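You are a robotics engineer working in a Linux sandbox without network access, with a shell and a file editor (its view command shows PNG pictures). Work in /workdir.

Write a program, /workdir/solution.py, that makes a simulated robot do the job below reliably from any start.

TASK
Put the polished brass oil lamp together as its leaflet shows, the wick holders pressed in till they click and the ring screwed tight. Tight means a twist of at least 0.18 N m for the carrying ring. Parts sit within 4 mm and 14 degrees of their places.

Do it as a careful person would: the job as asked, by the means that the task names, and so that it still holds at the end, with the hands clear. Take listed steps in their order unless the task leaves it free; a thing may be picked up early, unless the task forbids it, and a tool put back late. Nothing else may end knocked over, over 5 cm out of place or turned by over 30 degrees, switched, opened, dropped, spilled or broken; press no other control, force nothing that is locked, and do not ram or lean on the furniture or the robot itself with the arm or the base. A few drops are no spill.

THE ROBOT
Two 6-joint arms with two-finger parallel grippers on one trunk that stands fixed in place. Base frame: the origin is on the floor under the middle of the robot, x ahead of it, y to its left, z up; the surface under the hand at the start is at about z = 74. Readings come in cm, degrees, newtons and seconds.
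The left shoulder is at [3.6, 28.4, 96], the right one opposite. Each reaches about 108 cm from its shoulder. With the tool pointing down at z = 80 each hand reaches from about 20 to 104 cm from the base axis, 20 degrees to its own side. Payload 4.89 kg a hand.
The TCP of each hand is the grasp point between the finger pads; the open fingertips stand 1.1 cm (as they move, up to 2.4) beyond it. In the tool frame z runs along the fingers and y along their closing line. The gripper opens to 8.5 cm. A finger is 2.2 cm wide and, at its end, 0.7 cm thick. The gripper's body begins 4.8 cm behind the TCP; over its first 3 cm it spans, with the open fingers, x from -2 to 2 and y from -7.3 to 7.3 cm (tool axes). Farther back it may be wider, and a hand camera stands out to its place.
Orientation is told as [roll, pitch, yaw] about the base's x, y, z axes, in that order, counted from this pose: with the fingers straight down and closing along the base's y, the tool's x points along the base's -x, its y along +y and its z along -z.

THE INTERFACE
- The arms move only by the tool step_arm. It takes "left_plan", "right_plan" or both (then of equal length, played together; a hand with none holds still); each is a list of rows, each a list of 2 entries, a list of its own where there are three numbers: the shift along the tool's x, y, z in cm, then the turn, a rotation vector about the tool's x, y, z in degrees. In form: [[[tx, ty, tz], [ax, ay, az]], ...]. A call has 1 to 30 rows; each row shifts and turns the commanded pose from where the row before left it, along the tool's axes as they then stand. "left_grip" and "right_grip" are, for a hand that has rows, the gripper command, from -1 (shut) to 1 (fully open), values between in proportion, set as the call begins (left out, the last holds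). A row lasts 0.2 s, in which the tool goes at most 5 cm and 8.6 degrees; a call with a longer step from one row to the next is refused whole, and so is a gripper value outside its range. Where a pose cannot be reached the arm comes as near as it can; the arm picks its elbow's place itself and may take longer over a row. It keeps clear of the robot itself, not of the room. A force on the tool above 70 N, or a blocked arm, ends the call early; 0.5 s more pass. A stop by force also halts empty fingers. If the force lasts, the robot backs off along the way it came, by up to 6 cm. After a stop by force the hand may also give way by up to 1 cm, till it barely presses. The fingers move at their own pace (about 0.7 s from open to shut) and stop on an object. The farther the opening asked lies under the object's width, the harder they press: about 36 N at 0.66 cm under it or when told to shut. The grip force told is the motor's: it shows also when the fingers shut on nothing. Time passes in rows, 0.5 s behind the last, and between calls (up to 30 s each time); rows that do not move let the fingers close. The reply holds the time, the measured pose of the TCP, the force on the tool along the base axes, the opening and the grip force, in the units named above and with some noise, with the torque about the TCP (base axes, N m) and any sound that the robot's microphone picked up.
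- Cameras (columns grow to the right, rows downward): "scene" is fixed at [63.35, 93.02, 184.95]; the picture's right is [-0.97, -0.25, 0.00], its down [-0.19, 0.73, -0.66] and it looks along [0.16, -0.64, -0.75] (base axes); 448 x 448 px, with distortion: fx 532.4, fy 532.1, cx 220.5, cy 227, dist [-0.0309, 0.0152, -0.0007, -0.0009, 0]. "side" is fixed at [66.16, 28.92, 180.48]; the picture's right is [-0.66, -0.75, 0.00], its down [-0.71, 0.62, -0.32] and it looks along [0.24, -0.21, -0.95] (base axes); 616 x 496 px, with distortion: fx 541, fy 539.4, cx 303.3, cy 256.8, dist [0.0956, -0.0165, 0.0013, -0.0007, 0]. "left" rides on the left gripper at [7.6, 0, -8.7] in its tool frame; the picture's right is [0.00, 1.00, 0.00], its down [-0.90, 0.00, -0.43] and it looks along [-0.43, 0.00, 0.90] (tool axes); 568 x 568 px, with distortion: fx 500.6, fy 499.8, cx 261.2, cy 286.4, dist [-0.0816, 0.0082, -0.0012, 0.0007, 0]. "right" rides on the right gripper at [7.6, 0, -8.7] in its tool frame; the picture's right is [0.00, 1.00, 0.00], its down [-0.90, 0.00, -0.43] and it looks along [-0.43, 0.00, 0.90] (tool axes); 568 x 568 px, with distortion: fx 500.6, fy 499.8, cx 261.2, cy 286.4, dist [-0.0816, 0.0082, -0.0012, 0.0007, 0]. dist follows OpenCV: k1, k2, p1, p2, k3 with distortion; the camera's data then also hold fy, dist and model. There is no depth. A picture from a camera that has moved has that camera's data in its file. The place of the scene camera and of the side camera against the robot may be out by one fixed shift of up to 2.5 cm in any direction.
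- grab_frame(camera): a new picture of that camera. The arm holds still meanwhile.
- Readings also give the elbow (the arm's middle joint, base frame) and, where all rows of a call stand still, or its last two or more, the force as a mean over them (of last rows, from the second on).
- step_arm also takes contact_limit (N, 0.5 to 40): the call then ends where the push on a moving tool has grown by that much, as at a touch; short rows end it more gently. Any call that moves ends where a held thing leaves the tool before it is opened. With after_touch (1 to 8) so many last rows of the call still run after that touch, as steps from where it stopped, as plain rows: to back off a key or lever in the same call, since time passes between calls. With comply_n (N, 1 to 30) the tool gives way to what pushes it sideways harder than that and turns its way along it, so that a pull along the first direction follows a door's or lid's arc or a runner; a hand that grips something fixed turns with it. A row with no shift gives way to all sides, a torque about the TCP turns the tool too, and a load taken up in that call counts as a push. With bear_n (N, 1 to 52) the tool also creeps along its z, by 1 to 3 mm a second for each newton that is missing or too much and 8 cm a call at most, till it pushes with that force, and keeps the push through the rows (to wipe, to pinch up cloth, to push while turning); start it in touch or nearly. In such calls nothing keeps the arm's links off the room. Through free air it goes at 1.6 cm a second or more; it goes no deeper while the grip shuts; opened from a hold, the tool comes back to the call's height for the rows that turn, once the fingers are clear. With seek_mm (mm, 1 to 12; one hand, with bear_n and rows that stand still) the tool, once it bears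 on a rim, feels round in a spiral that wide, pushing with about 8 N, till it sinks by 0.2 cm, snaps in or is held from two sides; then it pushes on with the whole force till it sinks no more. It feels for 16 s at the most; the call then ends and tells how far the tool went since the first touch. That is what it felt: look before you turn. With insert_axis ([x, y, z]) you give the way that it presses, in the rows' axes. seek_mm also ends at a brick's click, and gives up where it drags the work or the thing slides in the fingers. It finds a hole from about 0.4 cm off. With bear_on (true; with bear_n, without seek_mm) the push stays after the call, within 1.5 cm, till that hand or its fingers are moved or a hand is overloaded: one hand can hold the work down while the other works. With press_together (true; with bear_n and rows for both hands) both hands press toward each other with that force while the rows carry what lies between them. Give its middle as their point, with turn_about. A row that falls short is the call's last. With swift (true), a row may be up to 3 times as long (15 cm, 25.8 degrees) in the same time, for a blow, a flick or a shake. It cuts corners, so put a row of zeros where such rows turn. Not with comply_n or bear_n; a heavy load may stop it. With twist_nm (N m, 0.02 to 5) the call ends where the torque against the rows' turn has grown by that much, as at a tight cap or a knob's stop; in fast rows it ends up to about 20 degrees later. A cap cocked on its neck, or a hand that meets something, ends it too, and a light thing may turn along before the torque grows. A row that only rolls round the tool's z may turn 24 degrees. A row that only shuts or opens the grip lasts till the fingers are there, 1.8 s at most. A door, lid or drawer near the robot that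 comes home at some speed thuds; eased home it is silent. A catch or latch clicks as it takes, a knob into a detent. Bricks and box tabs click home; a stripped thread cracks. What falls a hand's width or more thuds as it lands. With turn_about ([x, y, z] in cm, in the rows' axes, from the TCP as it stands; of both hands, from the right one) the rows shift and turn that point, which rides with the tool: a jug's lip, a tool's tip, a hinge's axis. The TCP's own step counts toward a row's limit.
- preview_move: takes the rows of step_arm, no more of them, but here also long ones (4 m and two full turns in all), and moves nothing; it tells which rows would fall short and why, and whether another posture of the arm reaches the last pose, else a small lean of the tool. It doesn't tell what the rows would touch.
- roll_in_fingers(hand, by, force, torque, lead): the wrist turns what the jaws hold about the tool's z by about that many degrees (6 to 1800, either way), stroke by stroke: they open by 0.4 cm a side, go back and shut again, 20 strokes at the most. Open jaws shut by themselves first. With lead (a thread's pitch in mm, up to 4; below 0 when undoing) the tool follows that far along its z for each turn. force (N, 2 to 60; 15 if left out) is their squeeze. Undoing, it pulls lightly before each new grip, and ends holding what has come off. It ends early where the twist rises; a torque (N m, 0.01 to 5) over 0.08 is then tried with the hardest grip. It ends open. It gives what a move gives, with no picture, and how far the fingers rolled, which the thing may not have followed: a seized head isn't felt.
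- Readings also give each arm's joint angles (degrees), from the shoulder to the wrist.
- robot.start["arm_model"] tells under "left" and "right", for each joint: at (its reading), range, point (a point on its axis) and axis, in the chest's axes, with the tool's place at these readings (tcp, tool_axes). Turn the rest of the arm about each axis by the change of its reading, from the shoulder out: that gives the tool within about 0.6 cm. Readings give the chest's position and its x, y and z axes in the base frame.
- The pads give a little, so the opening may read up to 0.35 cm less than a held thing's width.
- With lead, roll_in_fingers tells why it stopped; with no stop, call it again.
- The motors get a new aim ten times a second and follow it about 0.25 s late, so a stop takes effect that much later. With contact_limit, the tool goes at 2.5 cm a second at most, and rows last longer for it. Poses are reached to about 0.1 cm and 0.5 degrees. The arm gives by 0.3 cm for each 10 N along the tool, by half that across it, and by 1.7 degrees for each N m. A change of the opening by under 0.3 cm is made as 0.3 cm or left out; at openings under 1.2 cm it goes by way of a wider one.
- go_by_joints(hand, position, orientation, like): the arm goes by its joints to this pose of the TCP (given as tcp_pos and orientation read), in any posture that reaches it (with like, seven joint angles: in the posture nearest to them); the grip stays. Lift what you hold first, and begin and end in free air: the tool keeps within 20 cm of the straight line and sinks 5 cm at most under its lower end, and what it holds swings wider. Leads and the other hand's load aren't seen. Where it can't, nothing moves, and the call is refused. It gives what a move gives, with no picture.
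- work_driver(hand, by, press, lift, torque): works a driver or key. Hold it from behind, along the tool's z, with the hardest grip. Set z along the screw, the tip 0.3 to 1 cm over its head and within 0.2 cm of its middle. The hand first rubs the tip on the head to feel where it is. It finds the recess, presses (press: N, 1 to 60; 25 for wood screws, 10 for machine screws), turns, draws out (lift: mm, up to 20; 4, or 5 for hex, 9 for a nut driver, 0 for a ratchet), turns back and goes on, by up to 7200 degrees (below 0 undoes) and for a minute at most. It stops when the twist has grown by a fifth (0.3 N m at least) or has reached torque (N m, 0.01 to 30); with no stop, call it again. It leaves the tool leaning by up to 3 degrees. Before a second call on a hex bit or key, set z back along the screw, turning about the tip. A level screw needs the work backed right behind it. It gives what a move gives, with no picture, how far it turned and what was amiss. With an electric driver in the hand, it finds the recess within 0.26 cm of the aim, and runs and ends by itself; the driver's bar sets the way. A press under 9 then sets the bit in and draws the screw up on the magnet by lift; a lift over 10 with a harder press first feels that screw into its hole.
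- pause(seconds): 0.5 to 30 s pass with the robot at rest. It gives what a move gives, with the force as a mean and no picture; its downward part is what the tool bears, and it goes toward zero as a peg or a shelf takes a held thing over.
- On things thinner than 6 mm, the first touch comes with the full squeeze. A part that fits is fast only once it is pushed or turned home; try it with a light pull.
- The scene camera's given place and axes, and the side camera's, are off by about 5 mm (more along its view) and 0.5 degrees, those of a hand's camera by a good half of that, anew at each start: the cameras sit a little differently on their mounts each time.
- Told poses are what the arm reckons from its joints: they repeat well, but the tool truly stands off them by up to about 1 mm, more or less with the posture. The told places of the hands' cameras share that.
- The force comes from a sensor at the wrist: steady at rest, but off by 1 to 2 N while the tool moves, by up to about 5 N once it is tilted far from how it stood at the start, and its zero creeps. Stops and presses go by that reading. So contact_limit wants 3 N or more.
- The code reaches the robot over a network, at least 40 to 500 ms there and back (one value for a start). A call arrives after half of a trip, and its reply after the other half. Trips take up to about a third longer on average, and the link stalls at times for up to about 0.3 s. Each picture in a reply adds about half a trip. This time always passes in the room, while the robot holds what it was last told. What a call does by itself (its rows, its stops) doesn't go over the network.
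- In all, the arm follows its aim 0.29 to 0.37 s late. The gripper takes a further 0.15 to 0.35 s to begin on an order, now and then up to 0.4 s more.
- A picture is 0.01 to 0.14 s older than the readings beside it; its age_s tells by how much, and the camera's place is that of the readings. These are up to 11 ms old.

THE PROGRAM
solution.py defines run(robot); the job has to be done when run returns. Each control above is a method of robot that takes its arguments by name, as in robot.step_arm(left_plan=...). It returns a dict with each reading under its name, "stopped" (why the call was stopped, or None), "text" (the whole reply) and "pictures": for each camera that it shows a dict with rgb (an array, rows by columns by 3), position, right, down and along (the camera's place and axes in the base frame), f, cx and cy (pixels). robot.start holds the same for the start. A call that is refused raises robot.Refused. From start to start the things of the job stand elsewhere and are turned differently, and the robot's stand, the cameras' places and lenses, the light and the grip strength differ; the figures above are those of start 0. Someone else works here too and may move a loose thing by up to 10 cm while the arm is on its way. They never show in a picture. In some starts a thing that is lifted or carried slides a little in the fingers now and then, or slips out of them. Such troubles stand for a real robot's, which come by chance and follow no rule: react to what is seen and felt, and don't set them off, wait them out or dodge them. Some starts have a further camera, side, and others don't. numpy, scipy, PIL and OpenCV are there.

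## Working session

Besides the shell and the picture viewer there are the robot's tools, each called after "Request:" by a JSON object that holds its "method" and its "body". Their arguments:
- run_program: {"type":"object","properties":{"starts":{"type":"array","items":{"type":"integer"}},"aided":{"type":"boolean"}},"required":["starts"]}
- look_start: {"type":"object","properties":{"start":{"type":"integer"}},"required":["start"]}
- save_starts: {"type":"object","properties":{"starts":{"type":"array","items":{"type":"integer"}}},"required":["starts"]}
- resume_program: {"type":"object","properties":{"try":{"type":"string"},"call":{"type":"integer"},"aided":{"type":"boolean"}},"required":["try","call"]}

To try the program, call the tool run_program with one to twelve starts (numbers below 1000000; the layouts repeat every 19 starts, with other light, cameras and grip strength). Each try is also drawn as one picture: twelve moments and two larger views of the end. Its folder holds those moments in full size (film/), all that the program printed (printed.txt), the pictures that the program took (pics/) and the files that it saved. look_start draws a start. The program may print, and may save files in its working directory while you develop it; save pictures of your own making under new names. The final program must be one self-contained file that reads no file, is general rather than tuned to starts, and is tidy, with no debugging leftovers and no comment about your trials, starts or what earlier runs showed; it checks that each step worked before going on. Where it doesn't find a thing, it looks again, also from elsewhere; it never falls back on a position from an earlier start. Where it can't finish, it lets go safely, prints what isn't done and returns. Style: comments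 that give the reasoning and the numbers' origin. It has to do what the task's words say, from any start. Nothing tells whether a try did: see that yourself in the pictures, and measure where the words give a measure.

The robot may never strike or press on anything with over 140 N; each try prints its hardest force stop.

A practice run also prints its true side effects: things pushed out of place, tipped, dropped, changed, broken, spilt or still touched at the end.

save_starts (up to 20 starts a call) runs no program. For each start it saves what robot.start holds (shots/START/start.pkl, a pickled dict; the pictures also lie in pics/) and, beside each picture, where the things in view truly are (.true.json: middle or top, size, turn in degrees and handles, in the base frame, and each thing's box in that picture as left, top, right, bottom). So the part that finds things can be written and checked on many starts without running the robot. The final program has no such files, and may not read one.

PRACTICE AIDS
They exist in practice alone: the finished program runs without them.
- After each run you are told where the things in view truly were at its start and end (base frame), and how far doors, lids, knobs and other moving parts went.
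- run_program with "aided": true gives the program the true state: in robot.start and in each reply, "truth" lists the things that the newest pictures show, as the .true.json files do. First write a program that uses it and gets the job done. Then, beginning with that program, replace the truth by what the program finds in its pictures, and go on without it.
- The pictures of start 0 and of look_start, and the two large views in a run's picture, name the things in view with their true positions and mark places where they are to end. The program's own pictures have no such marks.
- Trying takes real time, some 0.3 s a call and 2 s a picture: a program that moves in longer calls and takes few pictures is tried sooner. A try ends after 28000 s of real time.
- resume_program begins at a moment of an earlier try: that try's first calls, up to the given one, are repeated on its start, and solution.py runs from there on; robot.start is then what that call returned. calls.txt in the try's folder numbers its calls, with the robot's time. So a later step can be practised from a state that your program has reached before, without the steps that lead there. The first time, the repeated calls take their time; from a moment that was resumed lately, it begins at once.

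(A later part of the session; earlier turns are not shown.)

```bash
cd /workdir/dev; cat m0_head.py m2_parts.py
```

```text
"""Put the brass oil lamp together as its leaflet shows.

Leaflet: 1 foot, 2 baluster, 3 drip pan, 4 shade bracket, 5 oil font, 6 font lid,
7 carrying ring (screwed on), 8 four wick holders (pressed in), 9 two shades.

The parts are found with the hand cameras by fitting the outlines of small mesh models.
Each grasp is chosen by trying hands, headings and leans against a model of the arm and
of what stands on the table. Units: cm, degrees, newtons; base frame unless said otherwise.
"""
import functools
import itertools

import cv2
import numpy as np
from scipy import ndimage
from scipy.spatial import cKDTree
from scipy.spatial.transform import Rotation

X, Y, Z = np.eye(3)
HANDS = ('left', 'right')


# ------------------------------------------------------------------ poses (4 x 4 matrices)

def vec(*values):
    return np.array(values, float)


def norm(v):
    return np.linalg.norm(v, axis=-1)


def unit(v):
    return np.asarray(v, float) / np.maximum(norm(v), 1e-12)[..., None]


def wrap(angle, period=360.0):
    return (angle + period / 2) % period - period / 2


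def heading_of(v):
    return np.degrees(np.arctan2(v[1], v[0]))


def angle_between(a, b):
    return np.degrees(np.arccos(np.clip(unit(a) @ unit(b), -1, 1)))


def turn(axis, degrees=1.0):
    """Rotation matrix for the rotation vector axis * degrees."""
    return cv2.Rodrigues(np.radians(np.asarray(axis, float) * degrees))[0]


def rotvec(R):
    return Rotation.from_matrix(R).as_rotvec(degrees=True)


def pose(p=(0, 0, 0), R=np.eye(3)):
    T = np.eye(4)
    T[:3, :3], T[:3, 3] = R, p
    return T


def inverse(T):
    return pose(-T[:3, :3].T @ T[:3, 3], T[:3, :3].T)


def apply(T, points):
    return np.asarray(points, float) @ T[:3, :3].T + T[:3, 3]


def shifted(T, by):
    return pose(T[:3, 3] + by, T[:3, :3])


def turned(T, R, about):
    return pose(about + R @ (T[:3, 3] - about), R @ T[:3, :3])


def blend(A, B, share):
    """The pose that lies this share of the way from A to B."""
    return pose(A[:3, 3] + share * (B[:3, 3] - A[:3, 3]),
                A[:3, :3] @ turn(rotvec(A[:3, :3].T @ B[:3, :3]), share))


# ------------------------------------------------------------------ the parts
# Sizes were measured from close pictures. Each part's own z runs up its axis as it sits on
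# the lamp, from its underside.

class Grip:
    """Where the pads meet a part: the point, the width there, the closing lines (None: any line
    across the axis) and the level (own z) that the pads must stay above. In a rough grip the
    part may turn, so it only serves to move it to a better spot on the table."""

    def __init__(self, point, width, lines=None, floor=0.1, cost=0.0, rough=False):
        self.point, self.width, self.lines, self.floor = vec(*point), width, lines, floor
        self.cost, self.rough = cost, rough


def slanted(*angles):
    """Closing lines that lie aslant on a lying part, whose own x is level."""
    return [turn(Y, sign * angle) @ X for angle in angles for sign in (1, -1)]


class Kind:
    """A sort of thing. spin is the turn about its axis that changes nothing (0: any turn);
    leans are the tilts of that axis at which it can rest on the table."""

    def __init__(self, name, pieces, spin, grips=(), leans=(0,)):
        self.name, self.pieces, self.mesh, self.spin, self.grips = name, pieces, Mesh(*pieces), spin, grips
        self.rests = [self.resting(lean) for lean in leans]

    def resting(self, lean):
        """Its pose with its middle over the origin and its lowest point at z = 0."""
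        R = turn(X, lean)
        middle = R @ self.mesh.middle
        return pose((-middle[0], -middle[1], -(self.mesh.corners @ R[2]).min()), R)


def lug(x, y):
    """The steel plate and screw by which block and rack are fixed to the table."""
    return [box(0.9, 0.9, 0, 0.2, x, y, NOTHING), box(0.35, 0.35, 0.2, 0.45, x, y, NOTHING)]


ROD_TIP = 19.0                       # top of the rod over the table
SOCKET, SOCKET_TOP = 4.0, 3.4        # the font's sockets lie at (+-4, +-4), their mouths this high
PEG = 0.8                            # length of a wick holder's peg
WICK_SHOULDER = 2.2                  # level of its shoulder, on which the wick stands
THREAD = 0.55                        # the ring's thread takes this far over its seat
SLOT, SLOT_TOP = 7.6, 1.4            # the bracket's slots lie this far out, their mouths this high
TAB = 1.35                           # length of a shade's tab, up to its collar
BLOCK_HOLES, BLOCK_TOP = (-6, -2, 2, 6), 1.5
RACK_SLOTS, RACK_TOP = (-2.8, 2.8), 1.65

FOOT = Kind('lamp foot', [
    lathe([(6.68, 0), (6.68, 0.33), (4.5, 1.38), (1.6, 2.3), (1.47, 2.31), (1.47, 2.65)], n=56),
    loft([rectangle(0.4, 0.4, 2), rectangle(0.4, 0.4, 17.2), rectangle(0.22, 0.22, 18.0)], BRASS),
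    lathe([(0.25, 17.8), (0.25, ROD_TIP - 0.1), (0.2, ROD_TIP - 0.04)], n=12)], 90)
BALUSTER = Kind('baluster', [
    lathe([(1.47, 0), (1.47, 0.43), (1.0, 0.85), (1.53, 1.5), (1.72, 2.15), (1.45, 3.06), (1.03, 4.0),
           (1.39, 4.2), (1.39, 4.6)]),
    patch(circle(0.62, 4.61), HOLE), patch(circle(0.62, -0.01)[::-1], HOLE)],
    0, [Grip((0, 0, 2.15), 3.45)], (0, 83, 97))
PAN = Kind('drip pan', [
    lathe([(5.26, 0), (6.15, 0.58), (6.15, 0.86), (5.0, 0.3)], n=56),
    lathe([(1.15, 0), (1.15, 1.8)]), patch(circle(0.62, 1.81), HOLE)],
    0, [Grip((0, 0, 1.45), 2.3, floor=0.55)])
BRACKET = Kind('shade bracket', [
    lathe([(1.2, 0), (1.2, 1.4)]), box(7.2, 0.28, 0.04, 0.96), patch(rectangle(0.45, 0.45, 1.41), HOLE),
    *[piece for x in (-SLOT, SLOT) for piece in (
        box(0.64, 0.94, 0, SLOT_TOP - 0.03, x), patch(rectangle(0.26, 0.55, SLOT_TOP - 0.02, x), HOLE))]],
    180, [Grip((0, 0, 0.95), 2.4, [Y], floor=0.15)])
FONT = Kind('oil font', [
    lathe([(1.85, 0), (2.3, 0.8), (2.81, 1.58), (2.88, 2.4), (2.51, 3.6)], n=32),
    patch(circle(2.19, 3.61, n=32), OIL), patch(circle(0.9, 3.62), BRASS), patch(rectangle(0.44, 0.44, 3.63), HOLE),
    *[placed(piece, pose(R=turn(Z, angle))) for angle in (45, 135, 225, 315) for piece in (
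        lathe([(0.58, 2.0), (0.86, 2.47), (0.86, 3.28), (0.97, SOCKET_TOP)], SOCKET * 2 ** 0.5),
        patch(circle(0.34, SOCKET_TOP + 0.01, SOCKET * 2 ** 0.5, n=16), HOLE),
        bar((2.4, 0, 1.55), (4.8, 0, 1.37), 0.48), bar((4.7, 0, 1.32), (5.55, 0, 1.7), 0.46))]],
    90, [Grip((0, 0, 2.1), 5.8, [X, Y], floor=0.5)])
LID = Kind('font lid', [
    lathe([(2.42, 0), (2.42, 0.7), (0.93, 1.78), (1.33, 2.39), (1.41, 3.03), (1.0, 3.8), (1.08, 3.91),
           (1.08, 4.2)], n=32),
    patch(circle(0.62, 4.21), HOLE), patch(circle(0.62, -0.01)[::-1], HOLE)],
    0, [Grip((0, 0, 2.85), 2.8, floor=1.5)], (0, 114))
RING = Kind('carrying ring', [
    lathe([(1.28, 0), (1.28, 0.97), (0.75, 1.07), (0.65, 1.5)]), hoop(1.7, 0.33, 3.33)],
    180, [Grip((0, 0, 3.33), 4.0, [X], floor=0.3), Grip((0, 0, 0.55), 2.55, [X], floor=-2, cost=1.5),
          Grip((0, 0, 3.33), 4.0, slanted(20, 35), floor=-2, cost=1.5, rough=True)], (104, 0))
WICK = Kind('wick holder', [
    lathe([(0.2, 0), (0.29, 0.1), (0.29, PEG)], n=16), lathe([(0.73, PEG + 0.02), (0.73, 1.88), (0.36, 2.2)]),
    lathe([(0.25, 2.2), (0.25, 2.78), (0.11, 3.1)], material=COTTON, n=12)],
    0, [Grip((0, 0, 1.55), 1.5, floor=PEG + 0.24), Grip((0, 0, 1.3), 1.5, floor=-2, cost=0.3),
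        Grip((0, 0, 1.35), 1.8, slanted(20), floor=-2, cost=1.5, rough=True),
        Grip((0, 0, 1.45), 2.4, slanted(40), floor=-2, cost=2.5, rough=True),
        Grip((0, 0, 1.55), 3.1, [Z] + slanted(75), floor=-2, cost=3.5, rough=True)], (90,))
SHIELD = ((0.84, 2.18), (2.46, 4.03), (2.49, 7.28), (1.36, 7.09))       # half of a shade's outline
SHADE = Kind('lamp shade', [
    *[loft([[(x, y, z) for x, z in outline[::-1]] for y in (-0.1, 0.1)], BRASS) for outline in (
        [*SHIELD, *[(-x, z) for x, z in SHIELD[::-1]]], [(1.36, 7.09), (0, 8.67), (-1.36, 7.09)])],
    box(0.74, 0.36, TAB, 2.29), box(0.48, 0.18, 0, TAB)],
    180, [Grip((0, 0, 7.2), 0.2, [Y], floor=5.0), Grip((0, 0, 6.2), 4.96, [X], floor=3.0, cost=1.0)], (90,))
BLOCK = Kind('wooden block', [
    box(8, 1.6, 0, BLOCK_TOP, material=WOOD), *[patch(circle(0.38, BLOCK_TOP + 0.01, x), HOLE) for x in BLOCK_HOLES],
    *[piece for x in (-8.85, 8.85) for piece in lug(x, 0)]], 180)
RACK = Kind('shade rack', [
    box(1.8, 4.5, 0, RACK_TOP, material=WOOD), *[piece for y in (-5.35, 5.35) for piece in lug(0, y)]], 180)
IN_RACK = [pose((0, y, 0.3)) for y in RACK_SLOTS]
FULL_RACK = Kind('rack with the shades', RACK.pieces + [placed(p, T) for T in IN_RACK for p in SHADE.pieces], 180)

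STACK = (BALUSTER, PAN, BRACKET, FONT, LID, RING)           # the leaflet's order, steps 2 to 7
SEAT = dict(zip(STACK, 2.6 + np.cumsum([0, 4.6, 1.8, 1.4, 3.6, 4.2])))     # collar plus the parts' heights
```

```bash
cd /workdir/dev; cat m6_arms.py m7_plan.py
```

```text
# ------------------------------------------------------------------ moving

class Trouble(Exception):
    """A step did not go as planned; it is safe to look again and retry."""


class Lost(Exception):
    """The job can't be finished."""


class Arms:
    """The robot's controls, in poses of the base frame."""

    def __init__(self, robot):
        self.robot, self.reply = robot, robot.start
        self.heard, self.unloaded = '', {}

    def call(self, control, **arguments):
        try:
            reply = getattr(self.robot, control)(**arguments)
        except self.robot.Refused as refusal:
            raise Trouble(f'{control} was refused: {refusal}')
        if 'left_tcp_pos' in reply:
            self.reply = reply
        self.heard += ' '.join(line for line in reply['text'].splitlines() if line.startswith('heard'))
        return reply

    def tool(self, hand):
        R = Rotation.from_euler('xyz', self.reply[hand + '_orientation'], degrees=True).as_matrix()
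        return pose(self.reply[hand + '_tcp_pos'], R @ DOWN)

    def joints(self, hand):
        return np.delete(vec(*self.reply[hand + '_joint angles']), 2)     # the third of seven is a dummy

    def opening(self, hand):
        return self.reply[hand + '_opening']

    def force(self, hand):
        return vec(*self.reply.get(hand + '_mean force', self.reply[hand + '_force']))

    def tare(self, hand):
        """Notes the force reading in free air: its zero creeps, and shifts with the tool's tilt."""
        self.unloaded[hand] = self.force(hand)

    def load(self, hand):
        return self.force(hand) - self.unloaded[hand]

    def twist(self, hand):
        """The torque on the tool about the upright (N m), as a mean: one reading scatters by 0.03."""
        readings = []
        for _ in range(3):
            self.hold_still(hand, 1)
            readings.append(self.reply[hand + '_moment'][2])
        return np.mean(readings)

    def rows(self, hand, rows, opening=None, **options):
        if opening is not None:
            options[hand + '_grip'] = float(np.clip(2 * opening / FULL_OPEN - 1, -1, 1))
        return self.call('step_arm', **{hand + '_plan': rows}, **options)['stopped']

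    def hold_still(self, hand, count=2, opening=None, **options):
        return self.rows(hand, [[[0, 0, 0], [0, 0, 0]]] * count, opening, **options)

    def grip(self, hand, opening):
        self.hold_still(hand, 1, opening)
        # The gripper may begin late, so wait until it has come to rest.
        for _ in range(4):
            before = self.opening(hand)
            if opening > 0 and abs(before - opening) < 0.12:
                break
            self.hold_still(hand, 1)
            if abs(self.opening(hand) - before) < 0.03:
                break
        return self.opening(hand)

    def follow(self, hand, poses, step=3.5, swing=7.5, opening=None, **options):
        """Straight stretches through the poses, at most step cm and swing degrees a row.
        Tells why it was stopped, or None."""
        rows, at = [], self.tool(hand)
        for goal in poses:
            way = max(norm(goal[:3, 3] - at[:3, 3]) / step, norm(rotvec(at[:3, :3].T @ goal[:3, :3])) / swing)
            count = max(1, int(np.ceil(way)))
            marks = [blend(at, goal, n / count) for n in range(count + 1)]
            for a, b in zip(marks, marks[1:]):
                move = inverse(a) @ b
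                rows.append([move[:3, 3].tolist(), rotvec(move[:3, :3]).tolist()])
            at = goal
        for first in range(0, len(rows), 30):
            stopped = self.rows(hand, rows[first:first + 30], opening, **options)
            if stopped:
                return stopped
        return None

    def go(self, hand, poses, **options):
        """Like follow, for moves that must neither touch nor lose anything."""
        stopped = self.follow(hand, poses, **options)
        if stopped:
            raise Trouble(stopped)
        if norm(self.tool(hand)[:3, 3] - poses[-1][:3, 3]) > 1.0:
            raise Trouble(f'the {hand} hand fell short of its goal')

    def rise(self, hand, by, step=1.5):
        self.go(hand, [shifted(self.tool(hand), by * Z)], step=step)

    def relieve(self, hand, force):
        """Shifts the aim of a tool that is in touch so that the force on it falls by about so much.
        The outstretched arm was measured to give 0.045 cm a newton upward and 0.02 sideways."""
        give = (vec(0.018, 0.018, 0.045) * force) @ self.tool(hand)[:3, :3]
        self.rows(hand, [[(give / 2).tolist(), [0, 0, 0]]] * 2 + [[[0, 0, 0], [0, 0, 0]]] * 2)

    def settle(self, hand, goal, within=0.05):
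        """Brings the tool close to a pose in free air. The joints stick on tiny steps, so each
        correction is a hop that comes down from the same side."""
        for _ in range(4):
            error = inverse(goal) @ self.tool(hand)
            if norm((goal[:3, :3] @ error[:3, 3])[:2]) < within and norm(error[:3, 3]) < 0.25 \
                    and norm(rotvec(error[:3, :3])) < 0.6:
                break
            self.go(hand, [shifted(goal, vec(-0.25, 0.35, 0.5)), goal], step=0.35)

    def picture(self, hand, mount):
        return View(self.call('grab_frame', camera=hand)['pictures'][hand], hand, mount,
                    {h: self.tool(h) for h in HANDS}, {h: self.opening(h) for h in HANDS})


def joint_way(hand, q0, q1):
    """Tool poses, at most a row apart, on the straight line between two sets of joint angles."""
    fine = [arm_pose(hand, q)[0] for q in np.linspace(q0, q1, 9)]
    way = max(max(norm(b[:3, 3] - a[:3, 3]) / 3.4, norm(rotvec(a[:3, :3].T @ b[:3, :3])) / 7.3)
              for a, b in zip(fine, fine[1:]))
    return [arm_pose(hand, q)[0] for q in np.linspace(q0, q1, int(np.ceil(8 * way)) + 1)[1:]]


def find_way(room, hand, start, q_start, goal, opening, load=None):
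    """Poses from start to goal: up, across and down again, as low as leaves good room.
    Going across by the joints keeps every pose in reach and turns the wrist the right way round."""
    base = SHOULDER * (1, SIDE[hand], 0)

    def raised(T, level):
        """T lifted to the level, and drawn toward the arm's base as far as its reach needs."""
        inward = unit((base - T[:3, 3]) * (1, 1, 0))
        for back in range(0, 30, 2):
            higher = shifted(T, max(level - T[2, 3], 0) * Z + back * inward)
            if joints_for(hand, higher) is not None:
                return higher
        return T

    def line(A, B):
        count = int(np.ceil(norm(B[:3, 3] - A[:3, 3]) / 3.0))
        return [blend(A, B, n / count) for n in range(1, count + 1)]

    ends = [room.spare(hand, T, opening, load) for T in (start, goal)]
    best = (-np.inf, None)
    for height in (0, 12, 16, 21, 26, 31, 37):
        up, over = raised(start, room.table + height), raised(goal, room.table + height)
        q0, q1 = joints_for(hand, up), joints_for(hand, over)
        if q1 is None:
            continue
        way = line(start, up) + joint_way(hand, q_start if q0 is None else q0, q1) + line(over, goal) or [goal]
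        # Near the two ends there can't be more room than they have; farther off 1.8 cm is wished for.
        marks = [T for A, B in zip([start] + way, way) for T in (blend(A, B, 0.5), B)]
        spare = vec(*[room.spare(hand, T, opening, load) for T in marks])
        wished = vec(*[min(1.8, *[end - 0.1 + 0.15 * norm(T[:3, 3] - E[:3, 3]) for end, E in zip(ends, (start, goal))])
                       for T in marks])
        if np.all(spare >= wished):
            return way
        if np.all(spare >= np.minimum(wished - 0.6, 0.3)):
            best = max(best, ((spare - wished).min(), way), key=lambda pair: pair[0])
    if best[1]:
        return best[1]
    raise Trouble(f'no free way for the {hand} hand')


# ------------------------------------------------------------------ choosing grasps

class Place:
    """Somewhere to put a part: its pose on the host (None: in the base frame), the turn about the
    upright after which it fits again (0: any), and how deep it goes into or onto the host."""

    def __init__(self, host, local, spin, depth=0.0, screwed=False):
        self.host, self.local, self.spin, self.depth, self.screwed = host, local, spin, depth, screwed
        self.cost = 0.0                        # of the carries that are left from here on

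    def suits(self, grip, T, held):
        """Whether a part that rests at T may be brought here in this grip."""
        if self.screwed:
            # The wrist's last joint does the screwing, so the tool has to be in line with the thread.
            bite = fingertip(grip.width) - apply(held, grip.point)[2]
            return grip.cost == 0 and held[2, 2] < -0.999 and norm(held[:2, 3]) < 0.15 and bite > 0.8
        lean = angle_between((self.pose() @ inverse(held))[:3, 2], -Z)
        return lean < 100 and not (grip.rough and abs(self.pose()[2, 2] - T[2, 2]) > 0.05)

    def pose(self, angle=0):
        local = turned(self.local, turn(Z, angle), self.local[:3, 3])
        return self.host.T @ local if self.host else local


class Transfer:
    """One carry: the hand, its grip, the part's pose in the tool's axes, the opening on the way
    in and out, and the place with the part's turn on it."""

    def __init__(self, cost, hand, grip, held, opening, place, angle):
        self.cost, self.hand, self.grip, self.held, self.opening = cost, hand, grip, held, opening
        self.place, self.angle = place, angle

    def is_like(self, hand, held):
        return hand == self.hand and abs(angle_between(held[:3, 2], Z) - angle_between(self.held[:3, 2], Z)) < 6


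RISE = 5.0          # a hand comes straight down from this far over its grasp, and leaves that way


def strain(hand, T):
    """How awkward a pose is for the arm: it grows near the joints' limits; infinite out of reach."""
    q = joints_for(hand, T)
    if q is None:
        return np.inf
    margin = np.minimum(q - JOINT_LOW, JOINT_HIGH - q)
    return (np.maximum(1 - margin / 20, 0) ** 2).sum() + abs(q[5]) / 500 + abs(q[4] - 90) / 400


def grasps(kind, T, table):
    """Ways to take a part that rests at T: (cost, grip, tool poses that are all alike to the part).
    The fingers always close along a level line."""
    upright = abs(T[2, 2]) > 0.97
    ways = []
    for grip in kind.grips:
        if grip.lines:
            lines = [line for line in np.array(grip.lines) @ T[:3, :3].T if abs(line[2]) < 0.2]
            headings = [heading_of(line) + quarter for line in lines for quarter in (90, -90)]
        else:
            headings = heading_of(T[:3, 0 if upright else 2]) + np.arange(0, 360, 15 if upright else 180)
        point, tip = apply(T, grip.point), fingertip(grip.width)
        corners = np.array([(x, y, tip) for x in (-1.1, 1.1) for y in (-grip.width / 2, grip.width / 2)])
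        # Where on the pad the contact may lie: across it, and how far behind its tip.
        across, bite = (a.ravel() for a in np.meshgrid(np.linspace(-0.9, 0.9, 19), np.arange(0.2, 2.7, 0.04)))
        contacts = np.c_[across, 0 * across, tip - bite]
        costs = grip.cost + 0.3 / np.minimum(bite, 1.1 - np.abs(across)) + 0.1 * bite + 0.05 * np.abs(across)
        for alike in [headings] if upright and len(headings) else [[h] for h in headings]:
            for lean in range(-64, 65, 4):
                axes = [tool_axes(heading, lean) for heading in alike]
                pads = point + (corners - contacts[:, None]) @ axes[0].T
                fits = (apply(inverse(T), pads)[..., 2].min(1) >= grip.floor) & (pads[..., 2].min(1) >= table + 0.09)
                # Beside the best hold, some at the pads' rims for tight corners and a deep one for far places.
                for n in {np.where(some, costs, np.inf).argmin() for some in (
                        fits, *[fits & part for part in (bite < 0.5, bite > 2.5, across < -0.75, across > 0.75)])
                        if some.any()}:
                    ways.append((costs[n] + abs(lean) / 150, grip, [pose(point - R @ contacts[n], R) for R in axes]))
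    return sorted(ways, key=lambda way: way[0])


def easiest(hand, tools, rise, width, opening, rooms):
    """Of these tool poses the one that suits the arm and leaves good room, shut and on the
    way up with the fingers open: its cost (infinite if there is none) and its number."""
    choice = (np.inf, 0)
    for cost, n in sorted((strain(hand, tool), n) for n, tool in enumerate(tools)):
        if cost >= choice[0]:
            break
        spare = rooms[-1].spare(hand, tools[n], width)
        for room in rooms:
            spare = min(spare, room.column(hand, tools[n], rise, opening)) if spare >= 0 else spare
        if spare >= 0:
            choice = min(choice, (cost + 0.6 * max(0.6 - spare, 0) + strain(hand, shifted(tools[n], rise * Z)) / 2, n))
    return choice


def easiest_take(hand, grip, tools, rooms):
    """Cost, tool pose and opening for one of these like grasps, as wide open as there is room; or None."""
    for slack in (2.2, 1.2, 0.7):
        opening = min(grip.width + slack, FULL_OPEN)
        cost, n = easiest(hand, tools, RISE, grip.width, opening, rooms)
        if cost < np.inf:
            return cost + 0.6 / slack, tools[n], opening
    return None


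def is_handy(kind, T, room):
    """Whether there is a fair choice of firm grasps for a part at T."""
    rooms = (Room(room.table, apply(T, kind.mesh.skin)), room)
    takes = (easiest_take(hand, grip, tools, rooms)
             for _, grip, tools in grasps(kind, T, room.table) if not grip.rough for hand in HANDS)
    return len(list(itertools.islice(filter(None, takes), 8))) == 8


def best_transfer(kind, T, places, room, failed=(), enough=0.6):
    """An easy single carry of a part from T to one of the places, or None. The room holds
    everything but the part. Grasps like those of failed carries count as harder."""
    rooms = (Room(room.table, apply(T, kind.mesh.skin)), room)
    best = None
    for cost, grip, tools in grasps(kind, T, room.table):
        if best and cost + enough + min(place.cost for place in places) >= best.cost:
            break
        suited = [place for place in places if place.suits(grip, T, inverse(tools[0]) @ T)]
        for hand in HANDS if suited else ():
            take = easiest_take(hand, grip, tools, rooms)
            if not take:
                continue
            taking, tool, opening = take
            held = inverse(tool) @ T
            taking += cost + 0.7 * sum(other.is_like(hand, held) for other in failed)
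            for place in suited:
                if not best or taking + place.cost < best.cost:
                    angles = range(0, 360, place.spin or 15)
                    putting, n = easiest(hand, [place.pose(angle) @ inverse(held) for angle in angles],
                                         place.depth + 1.5, grip.width, opening, (room,))
                    if taking + putting + place.cost < (best.cost if best else np.inf):
                        best = Transfer(taking + putting + place.cost, hand, grip, held, opening, place, angles[n])
    return best


def free_spots(room, radius, near, count=3):
    """Clear spots on the table where both hands work well, the roomiest and nearest first."""
    spots = np.array([(x, y, room.table) for x in range(68, 88, 2) for y in range(-34, 46, 2)], float)
    clear = cKDTree(room.points[:, :2]).query(spots[:, :2])[0] - radius
    merit = np.minimum(clear, 9) - 0.06 * norm(spots - near) - 0.08 * np.abs(spots[:, 1]) - 0.05 * spots[:, 0]
    chosen = []
    for n in np.argsort(-merit):
        if clear[n] > 2.5 and len(chosen) < count and all(norm(spots[n] - spot) > 12 for spot in chosen):
            chosen.append(spots[n])
    return chosen


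def stands_at(spot, kind):
    """The places in which a part can be left on this spot of the table."""
    for rest in kind.rests:
        spin = kind.spin if abs(rest[2, 2]) > 0.999 else 360
        for heading in range(0, spin or 1, 30):
            yield Place(None, pose(spot, turn(Z, heading)) @ rest, spin)


def detour(thing, goals, room, failed, count):
    """The first carry of a route to the goals on which the part is put down and taken anew
    so many times, or None."""
    kind = thing.kind
    for spot in free_spots(room, kind.mesh.radius, thing.middle):
        targets = goals
        for _ in range(count):
            stands = list(stands_at(spot, kind))
            for stand in stands:
                onward = targets and best_transfer(kind, stand.pose(), targets, room, enough=1.1)
                stand.cost = onward.cost if onward else np.inf
            targets = sorted((stand for stand in stands if stand.cost < np.inf), key=lambda stand: stand.cost)[:8]
        transfer = targets and best_transfer(kind, thing.T, targets, room, failed)
        if transfer:
            return transfer
    return None
```

```bash
cd /workdir/dev; cat m8_bench.py m5_find.py
```

```text
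# ------------------------------------------------------------------ the bench: knowing and moving

EVERYTHING = [FOOT, *STACK, WICK, WICK, WICK, WICK, SHADE, SHADE, BLOCK, RACK]
OTHER = {'left': 'right', 'right': 'left'}
PARK = {hand: pose((48, 52 * SIDE[hand], 106), DOWN) for hand in HANDS}      # off the table's near corners
CLEARING = {hand: pose((60, 20 * SIDE[hand], 104), DOWN) for hand in HANDS}  # where the wrist can turn freely


def aimed(point, heading, dip, away):
    """The tool pose whose camera looks at the point along this heading, dipping by so much, from so far."""
    R = tool_axes(heading, 90 - dip - 25.7)
    return pose(point - R @ apply(CAMERA, away * Z), R)


def on_rod(foot, kind):
    return Place(foot, pose((0, 0, SEAT[kind])), 0 if kind is RING else kind.spin, ROD_TIP - SEAT[kind], kind is RING)


def sockets(font):
    return [Place(font, pose((x, y, SOCKET_TOP - PEG)), 0, PEG) for x in (-SOCKET, SOCKET) for y in (-SOCKET, SOCKET)]


class Bench:
    """What is known of the table, and the moves and looks that keep it up to date."""

    def __init__(self, robot):
        self.arms = Arms(robot)
        self.mounts = {hand: Thing() for hand in HANDS}
        self.table = 74.0                      # as the task tells it; the survey refines it
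        self.things, self.lamp, self.leaflet = [], [], np.zeros((0, 3))
        self.last_seen = vec(78, 0, self.table)        # where a search begins

    def all(self, kind):
        return [thing for thing in self.things if thing.kind is kind]

    def loose(self):
        return [t for t in self.things if t.kind.grips and not t.hand and t not in self.lamp]

    def missing(self):
        """The kinds that are not accounted for. At first the shades are sought in their rack."""
        kinds = list(EVERYTHING)
        for thing in self.things:
            kinds.remove(thing.kind)
        return [FULL_RACK if kind is RACK else kind for kind in kinds if kind is not SHADE or RACK not in kinds]

    def free_places(self, kind, hosts):
        """The places for this kind on these things that no part takes up."""
        places = []
        for host in hosts:
            if host.kind is FOOT and kind in STACK[len(self.lamp) - 1:len(self.lamp)]:
                places += [on_rod(host, kind)]
            elif host.kind is FONT and kind is WICK:
                places += sockets(host)
            elif host.kind is BRACKET and kind is SHADE:
                places += [Place(host, pose((x, 0, SLOT_TOP - TAB), turn(Z, 90)), 180, TAB) for x in (-SLOT, SLOT)]
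            elif host.kind is RACK and kind is SHADE:
                places += [Place(host, local, 180, TAB) for local in IN_RACK]
        return [p for p in places if all(t.hand or norm(t.T[:3, 3] - p.pose()[:3, 3]) > 1 for t in self.all(kind))]

    def adopt(self, things):
        for thing in things:
            self.things.append(thing)
            if thing.kind is FOOT:
                # Of the square rod's four like turns, take the one that lets the shades go on unturned.
                thing.T = pose(thing.T[:3, 3], turn(Z, 90 + wrap(heading_of(thing.T[:3, 0]), 90)))
                self.lamp = [thing]
            elif thing.kind is FULL_RACK:
                thing.kind = RACK
                self.things += [Thing(SHADE, place.pose(), place) for place in self.free_places(SHADE, [thing])]

    def lose(self, thing):
        middle = apply(self.arms.tool(thing.hand), thing.middle) if thing.hand else thing.middle
        self.last_seen = vec(*middle[:2], self.table)
        self.things.remove(thing)

    def held(self, hand):
        return next((thing for thing in self.things if thing.hand == hand), None)

    def room(self, without=(), more=()):
        return Room(self.table, np.vstack([np.zeros((1, 3)), self.leaflet, *more] + [
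            apply(t.T, t.kind.mesh.skin) for t in self.things if not t.hand and t not in without]))

    def look(self, hand):
        return self.arms.picture(hand, self.mounts[hand])

    def move(self, hand, goal, opening=None, down=0.0):
        """Takes a hand to a pose by a free way. The other arm makes room if it is in the way of
        that pose or of the one so far down from it."""
        arms, other, load = self.arms, OTHER[hand], self.held(hand)
        points = apply(load.T, load.kind.mesh.skin[::3]) if load else None
        width = round(max(arms.opening(hand), opening or 0), 1)

        def way(*stops):
            around = shell(other, arms.joints(other), 3.0)
            if min(Room(0, around).spare(hand, T, width, points) for T in (goal, shifted(goal, -down * Z))) < 1:
                raise Trouble(f'the {hand} hand has no room')
            room, poses, q = self.room(more=[around]), [arms.tool(hand)], arms.joints(hand)
            for stop in (*stops, goal):
                poses += find_way(room, hand, poses[-1], q, stop, width, points)
                q = joints_for(hand, stop)
            return poses[1:]

        try:
            poses = way()
        except Trouble:
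            if goal is PARK[hand]:
                raise
            self.move(other, PARK[other])
            try:
                poses = way()
            except Trouble:
                poses = way(CLEARING[hand])
        arms.go(hand, poses, opening=opening)

    def look_from(self, hand, poses, room):
        """A picture from the first of these poses that an empty hand can get to, or None."""
        arms = self.arms
        for T in poses:
            if room.spare(hand, T, FULL_OPEN) > 1.5:
                try:
                    if not np.array_equal(T, arms.tool(hand)):
                        way = find_way(room, hand, arms.tool(hand), arms.joints(hand), T, FULL_OPEN)
                        arms.go(hand, way, opening=FULL_OPEN)
                except Trouble:
                    continue
                return self.look(hand)
        return None

    def watch(self, point, worker, down):
        """A picture of the point from the idle hand, across the line of sight of the worker's own
        camera, which tells depth poorly. None if that hand finds no place."""
        arms, hand, tool = self.arms, OTHER[worker], self.arms.tool(worker)
        postures = [arms.joints(worker), joints_for(worker, shifted(tool, -down * Z))]
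        room = self.room(more=[shell(worker, q, 4.0) for q in postures if q is not None])
        lamp = np.vstack([apply(t.T, t.kind.mesh.skin) for t in self.lamp])
        brass = cKDTree(lamp)
        solid = cKDTree(np.vstack([lamp, apply(tool, gripper_mesh(round(arms.opening(worker), 1), False).skin[::3])]))
        steps = np.arange(2.5, 15, 0.7)[:, None]
        own = heading_of(point - apply(tool, CAMERA[:3, 3]))
        now = arms.tool(hand)

        def cost(T):
            camera = T @ CAMERA
            local, sight = apply(inverse(camera), point), unit(point - camera[:3, 3])
            # Nothing should hide the point, and brass shows no outline against brass.
            hidden, backed = (tree.query(point + way * steps * sight, distance_upper_bound=1)[0].min() < 0.7
                              for tree, way in ((solid, -1), (brass, 1)))
            return (abs(abs(wrap(heading_of(sight) - own, 180)) - 70) / 40 + norm(local) / 40 - sight[2] + 2 * hidden
                    + 0.8 * backed + strain(hand, T) + max(angle_between(local, Z) - 14, 0) - 0.4 * (T is now))

        options = [now] + [aimed(point, heading, dip, away) for heading in range(-150, 151, 15)
                           for dip in (15, 25, 40) for away in (30, 38, 46)]
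        ranked = sorted(((cost(T), T) for T in options), key=lambda pair: pair[0])
        return self.look_from(hand, [T for value, T in ranked[:60] if value < 6], room)

    def glance(self, point, heading, dip=62):
        """A picture of the point from about this direction, by whichever hand can take it, or None."""
        arms = self.arms
        for hand in sorted(HANDS, key=lambda h: norm(arms.tool(h)[:3, 3] - point)):
            poses = [aimed(point, heading + aside, dip - flatter, away) for flatter in (0, 12) for away in (38, 46)
                     for aside in (0, 25, -25)]
            poses = [T for T in poses if strain(hand, T) < 1]
            for _ in range(2 if poses else 0):
                view = self.look_from(hand, poses, self.room(more=[shell(OTHER[hand], arms.joints(OTHER[hand]), 4.0)]))
                if view:
                    return view
                self.move(OTHER[hand], PARK[OTHER[hand]])
        return None

    def is_seated(self, thing, view):
        """Whether the picture shows the part in its place, within 0.35 cm."""
        host = thing.place.host
        copy = Thing(thing.kind, thing.T)
        others = [t for t in self.things if t is not thing] + [copy]
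        # The camera takes the blame for what the host seems to be off.
        fit([view], others, [wobble(view, 0.15)] + [Play(self.lamp if host in self.lamp else [host], np.eye(4), 0, 0)], (6, 3))
        fit([view], others, [Play([copy], thing.T, (0.04, 0.04, 0.2), (1.5, 1.5, 3 * bool(thing.kind.spin)))], (6, 3, 2))
        share, count = support([view], copy, others)
        print('  seated', thing.kind.name, (copy.T - thing.T)[:3, 3], round(share, 2), count)
        return share > 0.55 and count >= 20 and norm((copy.T - thing.T)[:3, 3]) < 0.35

    def search_places(self, view):
        """A part that slipped may have dropped into its place on the lamp, or back into the rack."""
        for kind in set(self.missing()):
            for place in self.free_places(kind, self.lamp + self.all(RACK)):
                things = [Thing(kind, place.pose(angle), place) for angle in range(0, 180 if kind is RING else 1, 10)]
                thing = max(things, key=lambda t: support([view], t, self.things)[0])
                if kind in self.missing() and self.is_seated(thing, view):
                    self.things.append(thing)

    def search(self, kinds):
        """Looks for what is missing until these kinds are found: from three sides where a part was
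        last seen, then all over the table."""
        spots = [vec(x, y, self.table) for x in (70, 95) for y in range(-44, 67, 22)]
        spots.sort(key=lambda spot: norm(spot - self.last_seen))
        looks = [(self.last_seen, heading) for heading in (0, 70, -70)]
        looks += [(spot, heading) for heading in (-35, 35) for spot in spots]
        for spot, heading in looks:
            if not set(kinds) & set(self.missing()):
                break
            view = self.glance(spot, heading)
            if view:
                self.search_places(view)
                self.adopt(detect([view], self.things, self.missing(), self.table))

    def notice(self, view):
        """Takes note of parts that were moved into this view. Tells whether there were any."""
        found = detect([view], self.things, [t.kind for t in self.loose()] + self.missing(), self.table)
        for new in found:
            stale = [t for t in self.loose() if t.kind is new.kind and looks_warm(view, t, self.things)[0] < 0.8]
            if stale and new.kind not in self.missing():
                self.things.remove(min(stale, key=lambda t: norm(t.middle - new.middle)))
            if new.kind in self.missing():
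                self.adopt([new])
        return bool(found)

    def survey(self):
        """Finds everything, and the errors of both cameras' mounts, from pictures taken high over the table."""
        views = []
        high = Room(self.table + 20, np.zeros((1, 3)))        # nothing that is unknown yet stands higher

        def visit(hand, T):
            while joints_for(hand, T) is None:
                T = shifted(T, -X)
            arms = self.arms
            arms.go(hand, find_way(high, hand, arms.tool(hand), arms.joints(hand), T, FULL_OPEN), opening=FULL_OPEN)

        for hand, ys in (('left', (12, 33, 54)), ('right', (2, -17, -36))):
            visit(OTHER[hand], PARK[OTHER[hand]])
            stops = [pose((x, y, self.table + 30), DOWN) for x, row in ((58, ys), (80, ys[::-1])) for y in row]
            # Views from three sides tell a shifted mount from shifted things.
            for heading, dip in ((-70, 39), (60, 39), (0, 84)):
                T = aimed(vec(78, 18 * SIDE[hand], self.table + 1), heading, dip, 38)
                stops.append(shifted(T, max(self.table + 27 - T[2, 3], 0) * Z))
            for T in stops:
                visit(hand, T)
                views.append(self.look(hand))
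        wanted = self.missing()
        large = detect(views, [], [kind for kind in wanted if kind.mesh.radius > 4], self.table)
        plays = [Play([mount], np.eye(4), 0.3, 0.3) for mount in self.mounts.values()]
        plays += [wobble(view) for view in views] + [sliding([thing], 1, 10) for thing in large]
        fit(views, large, plays, (14, 9, 5, 3))
        small = detect(views, large, [kind for kind in wanted if kind.mesh.radius <= 4], self.table)
        level = Play(large + small, np.eye(4), (0, 0, 0.1), 0)
        fit(views, large + small, plays + [sliding([thing], 1, 10) for thing in small] + [level], (4, 2, 2))
        self.table += level.frame[2, 3]
        self.leaflet = find_leaflet(views, self.table)
        self.adopt(large + small)
        self.search(self.missing())


# ------------------------------------------------------------------ finding things

def hidden_by(view, things):
    """The pixels that these things and the grippers cover, with a rim for their errors."""
    stage = Stage(view, [(t.kind.mesh, t.at(view.tools)) for t in things] + view.grippers)
    corners = view.pixels(np.c_[stage.flat.reshape(-1, 2), np.ones(3 * len(stage.flat))])
    cover = np.zeros(view.warm.shape, np.uint8)
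    for triangle in np.clip(corners, -3000, 3000).round().astype(np.int32).reshape(-1, 3, 2):
        cv2.fillConvexPoly(cover, triangle, 1)
    return cv2.dilate(cover, np.ones((11, 11), np.uint8)) > 0


class Blob:
    """A warm patch of a picture that no known thing explains."""

    def __init__(self, view, mask, free, table):
        self.view, self.mask, self.free = view, mask, free
        uv = np.c_[columns, rows]
        self.middle = uv.mean(0)
        self.place = view.on_level(self.middle, table + 1)[0]
        rim = (cv2.dilate(mask.astype(np.uint8), np.ones((9, 9), np.uint8)) > 0) & ~mask
        self.whole = free[rim].mean()
        # Drawings on the leaflet are framed in white, floor tiles by other tiles.
        self.on_table = np.mean(((view.light < 1.45 * np.median(view.light)) & ~view.warm)[rim]) > 0.7
        self.brass = np.median(view.yellow[mask] / view.light[mask]) > 0.42
        steps = np.linspace(-1, 1, 40) * (1.25 * np.abs(uv - self.middle).max() + 4)
        self.grid = self.middle + np.stack(np.meshgrid(steps, steps), -1).reshape(-1, 2)
        self.rays = view.rays(self.grid)[:, :2]

    def read(self, image, shift=0):
        uv = np.round(self.grid + shift).astype(int)
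        inside = self.view.inside(uv, 0)
        return image[uv[:, 1] * inside, uv[:, 0] * inside] & inside

    def overlap(self, kind, T, slide=True):
        """How well the kind's silhouette covers the blob (1 at best), slid onto it; and the slid pose."""
        material = Stage(self.view, [(kind.mesh, T)]).hit(self.rays)[0]
        cover = (material != NOTHING) & (material != COTTON)
        seen = cover & self.read(self.free)
        if not seen.any():
            return 0.0, T
        shift = slide * (self.middle - self.grid[seen].mean(0))
        mask, free = self.read(self.mask, shift), self.read(self.free, shift)
        score = (cover & mask).sum() / max((cover & free | mask).sum(), 1) * min(1, 0.3 + free[cover].mean())
        if (material == COTTON).any():
            white = sample(self.view.light, self.grid + shift) > 1.2 * np.median(self.view.light[::8, ::8])
            score *= 0.8 + 0.2 * (white & ~mask)[material == COTTON].mean()
        a, b = self.view.on_level([self.middle - shift, self.middle], T[2, 3] + 1)
        return score, shifted(T, b - a)

    def guesses(self, kind, table):
        """The best pose, with its overlap, for each way in which the kind can rest."""
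        for rest in kind.rests:
            upright = abs(rest[2, 2]) > 0.999
            x, y, _ = self.view.on_level(self.middle, table + min(apply(rest, kind.mesh.middle)[2], 2))[0]
            tried = []
            for heading in np.arange(0, max(kind.spin, 1) if upright else 360, min(20, 45 / kind.mesh.radius)):
                tried.append(self.overlap(kind, pose((x, y, table), turn(Z, heading)) @ rest))
            score, T = max(tried, key=lambda pair: pair[0])
            yield self.overlap(kind, T)


def blobs_of(view, things, table):
    free = ~hidden_by(view, things)
    free[:3], free[-3:], free[:, :3], free[:, -3:] = False, False, False, False
    count, labels, stats, _ = cv2.connectedComponentsWithStats((view.warm & free).astype(np.uint8))
    blobs = [Blob(view, labels == n, free, table) for n in range(1, count) if stats[n, cv2.CC_STAT_AREA] >= 80]
    return [blob for blob in blobs if blob.on_table and blob.whole > 0.7 and norm(blob.place - view.T[:3, 3]) < 70]


def looks_warm(view, thing, others):
    """The share of the thing's visible brass or wood that is warm in the picture, and the count of samples."""
    stage = view.stage(thing, others)
    if not stage:
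        return 0.0, 0
    local = apply(inverse(view.T) @ stage.bodies[0][1], thing.kind.mesh.skin[::1 + len(thing.kind.mesh.skin) // 200])
    local = local[view.inside(view.pixels(local)) & (local[:, 2] > 1)]
    material, owner, _ = stage.hit(local[:, :2] / local[:, 2:])
    uv = view.pixels(local[(owner == 0) & np.isin(material, (BRASS, WOOD))])
    near_warm = cv2.dilate(view.warm.astype(np.uint8), np.ones((9, 9), np.uint8))
    return sample(near_warm, uv).sum() / max(len(uv), 1), len(uv)


def identify(blob, kinds, views, things, table):
    """The thing of one of these kinds that explains the blob and suits the other views, or None."""
    view = blob.view
    area = blob.mask.sum() * (norm(blob.place - view.T[:3, 3]) / view.f[0]) ** 2
    guesses = [(score, Thing(kind, T)) for kind in kinds if 0.02 < area / len(kind.mesh.skin) < 0.14
               and (blob.brass or kind in (BLOCK, FULL_RACK)) for score, T in blob.guesses(kind, table)]
    best = (0.68, None)
    for score, thing in sorted(guesses, key=lambda pair: -pair[0])[:3]:
        if score > 0.45:
            fit([view], things, [sliding([thing], 1, 10)], (8, 5, 3, 2))
            share = support([view], thing, things)[0]
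            best = max(best, ((blob.overlap(thing.kind, thing.T, False)[0] + share) / 2, thing), key=lambda p: p[0])
    if best[1]:
        best[1].score = best[0]
        shares = [share for share, count in (looks_warm(v, best[1], things) for v in views) if count >= 15]
        if shares and np.median(shares) > 0.6:
            return best[1]
    return None


def detect(views, things, wanted, table):
    """Finds as many as it can of the wanted kinds (a list, with repeats) among the unexplained blobs."""
    found, wanted = [], list(wanted)
    # Blobs that lie whole in a picture are the surest; cut ones are tried after them.
    for least in (0.97, 0.7):
        for view in views:
            for blob in sorted(blobs_of(view, things + found, table), key=lambda b: -b.mask.sum()) if wanted else ():
                if blob.whole >= least and not any(norm(t.middle - blob.place) < 1.5 for t in found):
                    thing = identify(blob, dict.fromkeys(wanted), views, things + found, table)
                    if thing:
                        found.append(thing)
                        wanted.remove(thing.kind)
    return found


def find_leaflet(views, table):
    """Points over the leaflet, which leans back from a straight edge on the table (none if unseen).
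    Cast onto the table, its paper lies behind that edge from wherever it is seen."""
    width, height, slope = 45, 28, 52
    cast = [np.zeros((0, 2))]
    for view in views:
        paper = (view.light > 1.5 * np.median(view.light)) & ~view.warm & ~hidden_by(view, [])
        count, labels, stats, _ = cv2.connectedComponentsWithStats(paper.astype(np.uint8))
        rows, columns = np.nonzero(np.isin(labels, 1 + np.flatnonzero(stats[1:, cv2.CC_STAT_AREA] > 2000))[::3, ::3])
        if len(rows):
            points = view.on_level(3.0 * np.c_[columns, rows], table)
            cast.append(points[norm(points - view.T[:3, 3]) < 70, :2])
    cast = np.vstack(cast)
    if len(cast) < 200:
        return np.zeros((0, 3))

    def edge(heading):
        points = cast @ turn(Z, heading)[:2, :2]
        front = np.partition(points[:, 0], 20)[20]
        return points[points[:, 0] < front + 0.8], front, heading

    points, front, heading = max((edge(heading) for heading in range(-70, 71)), key=lambda e: len(e[0]))
    # An end that wasn't seen may lie on either side.
    low, high = points[:, 1].min(), points[:, 1].max()
    along, up = np.meshgrid(np.arange(min(low, high - width), max(high, low + width) + 1, 1.0), np.arange(0, height, 0.8))
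    return np.c_[front + up.ravel() / np.tan(np.radians(slope)), along.ravel(), table + up.ravel()] @ turn(Z, heading).T
```

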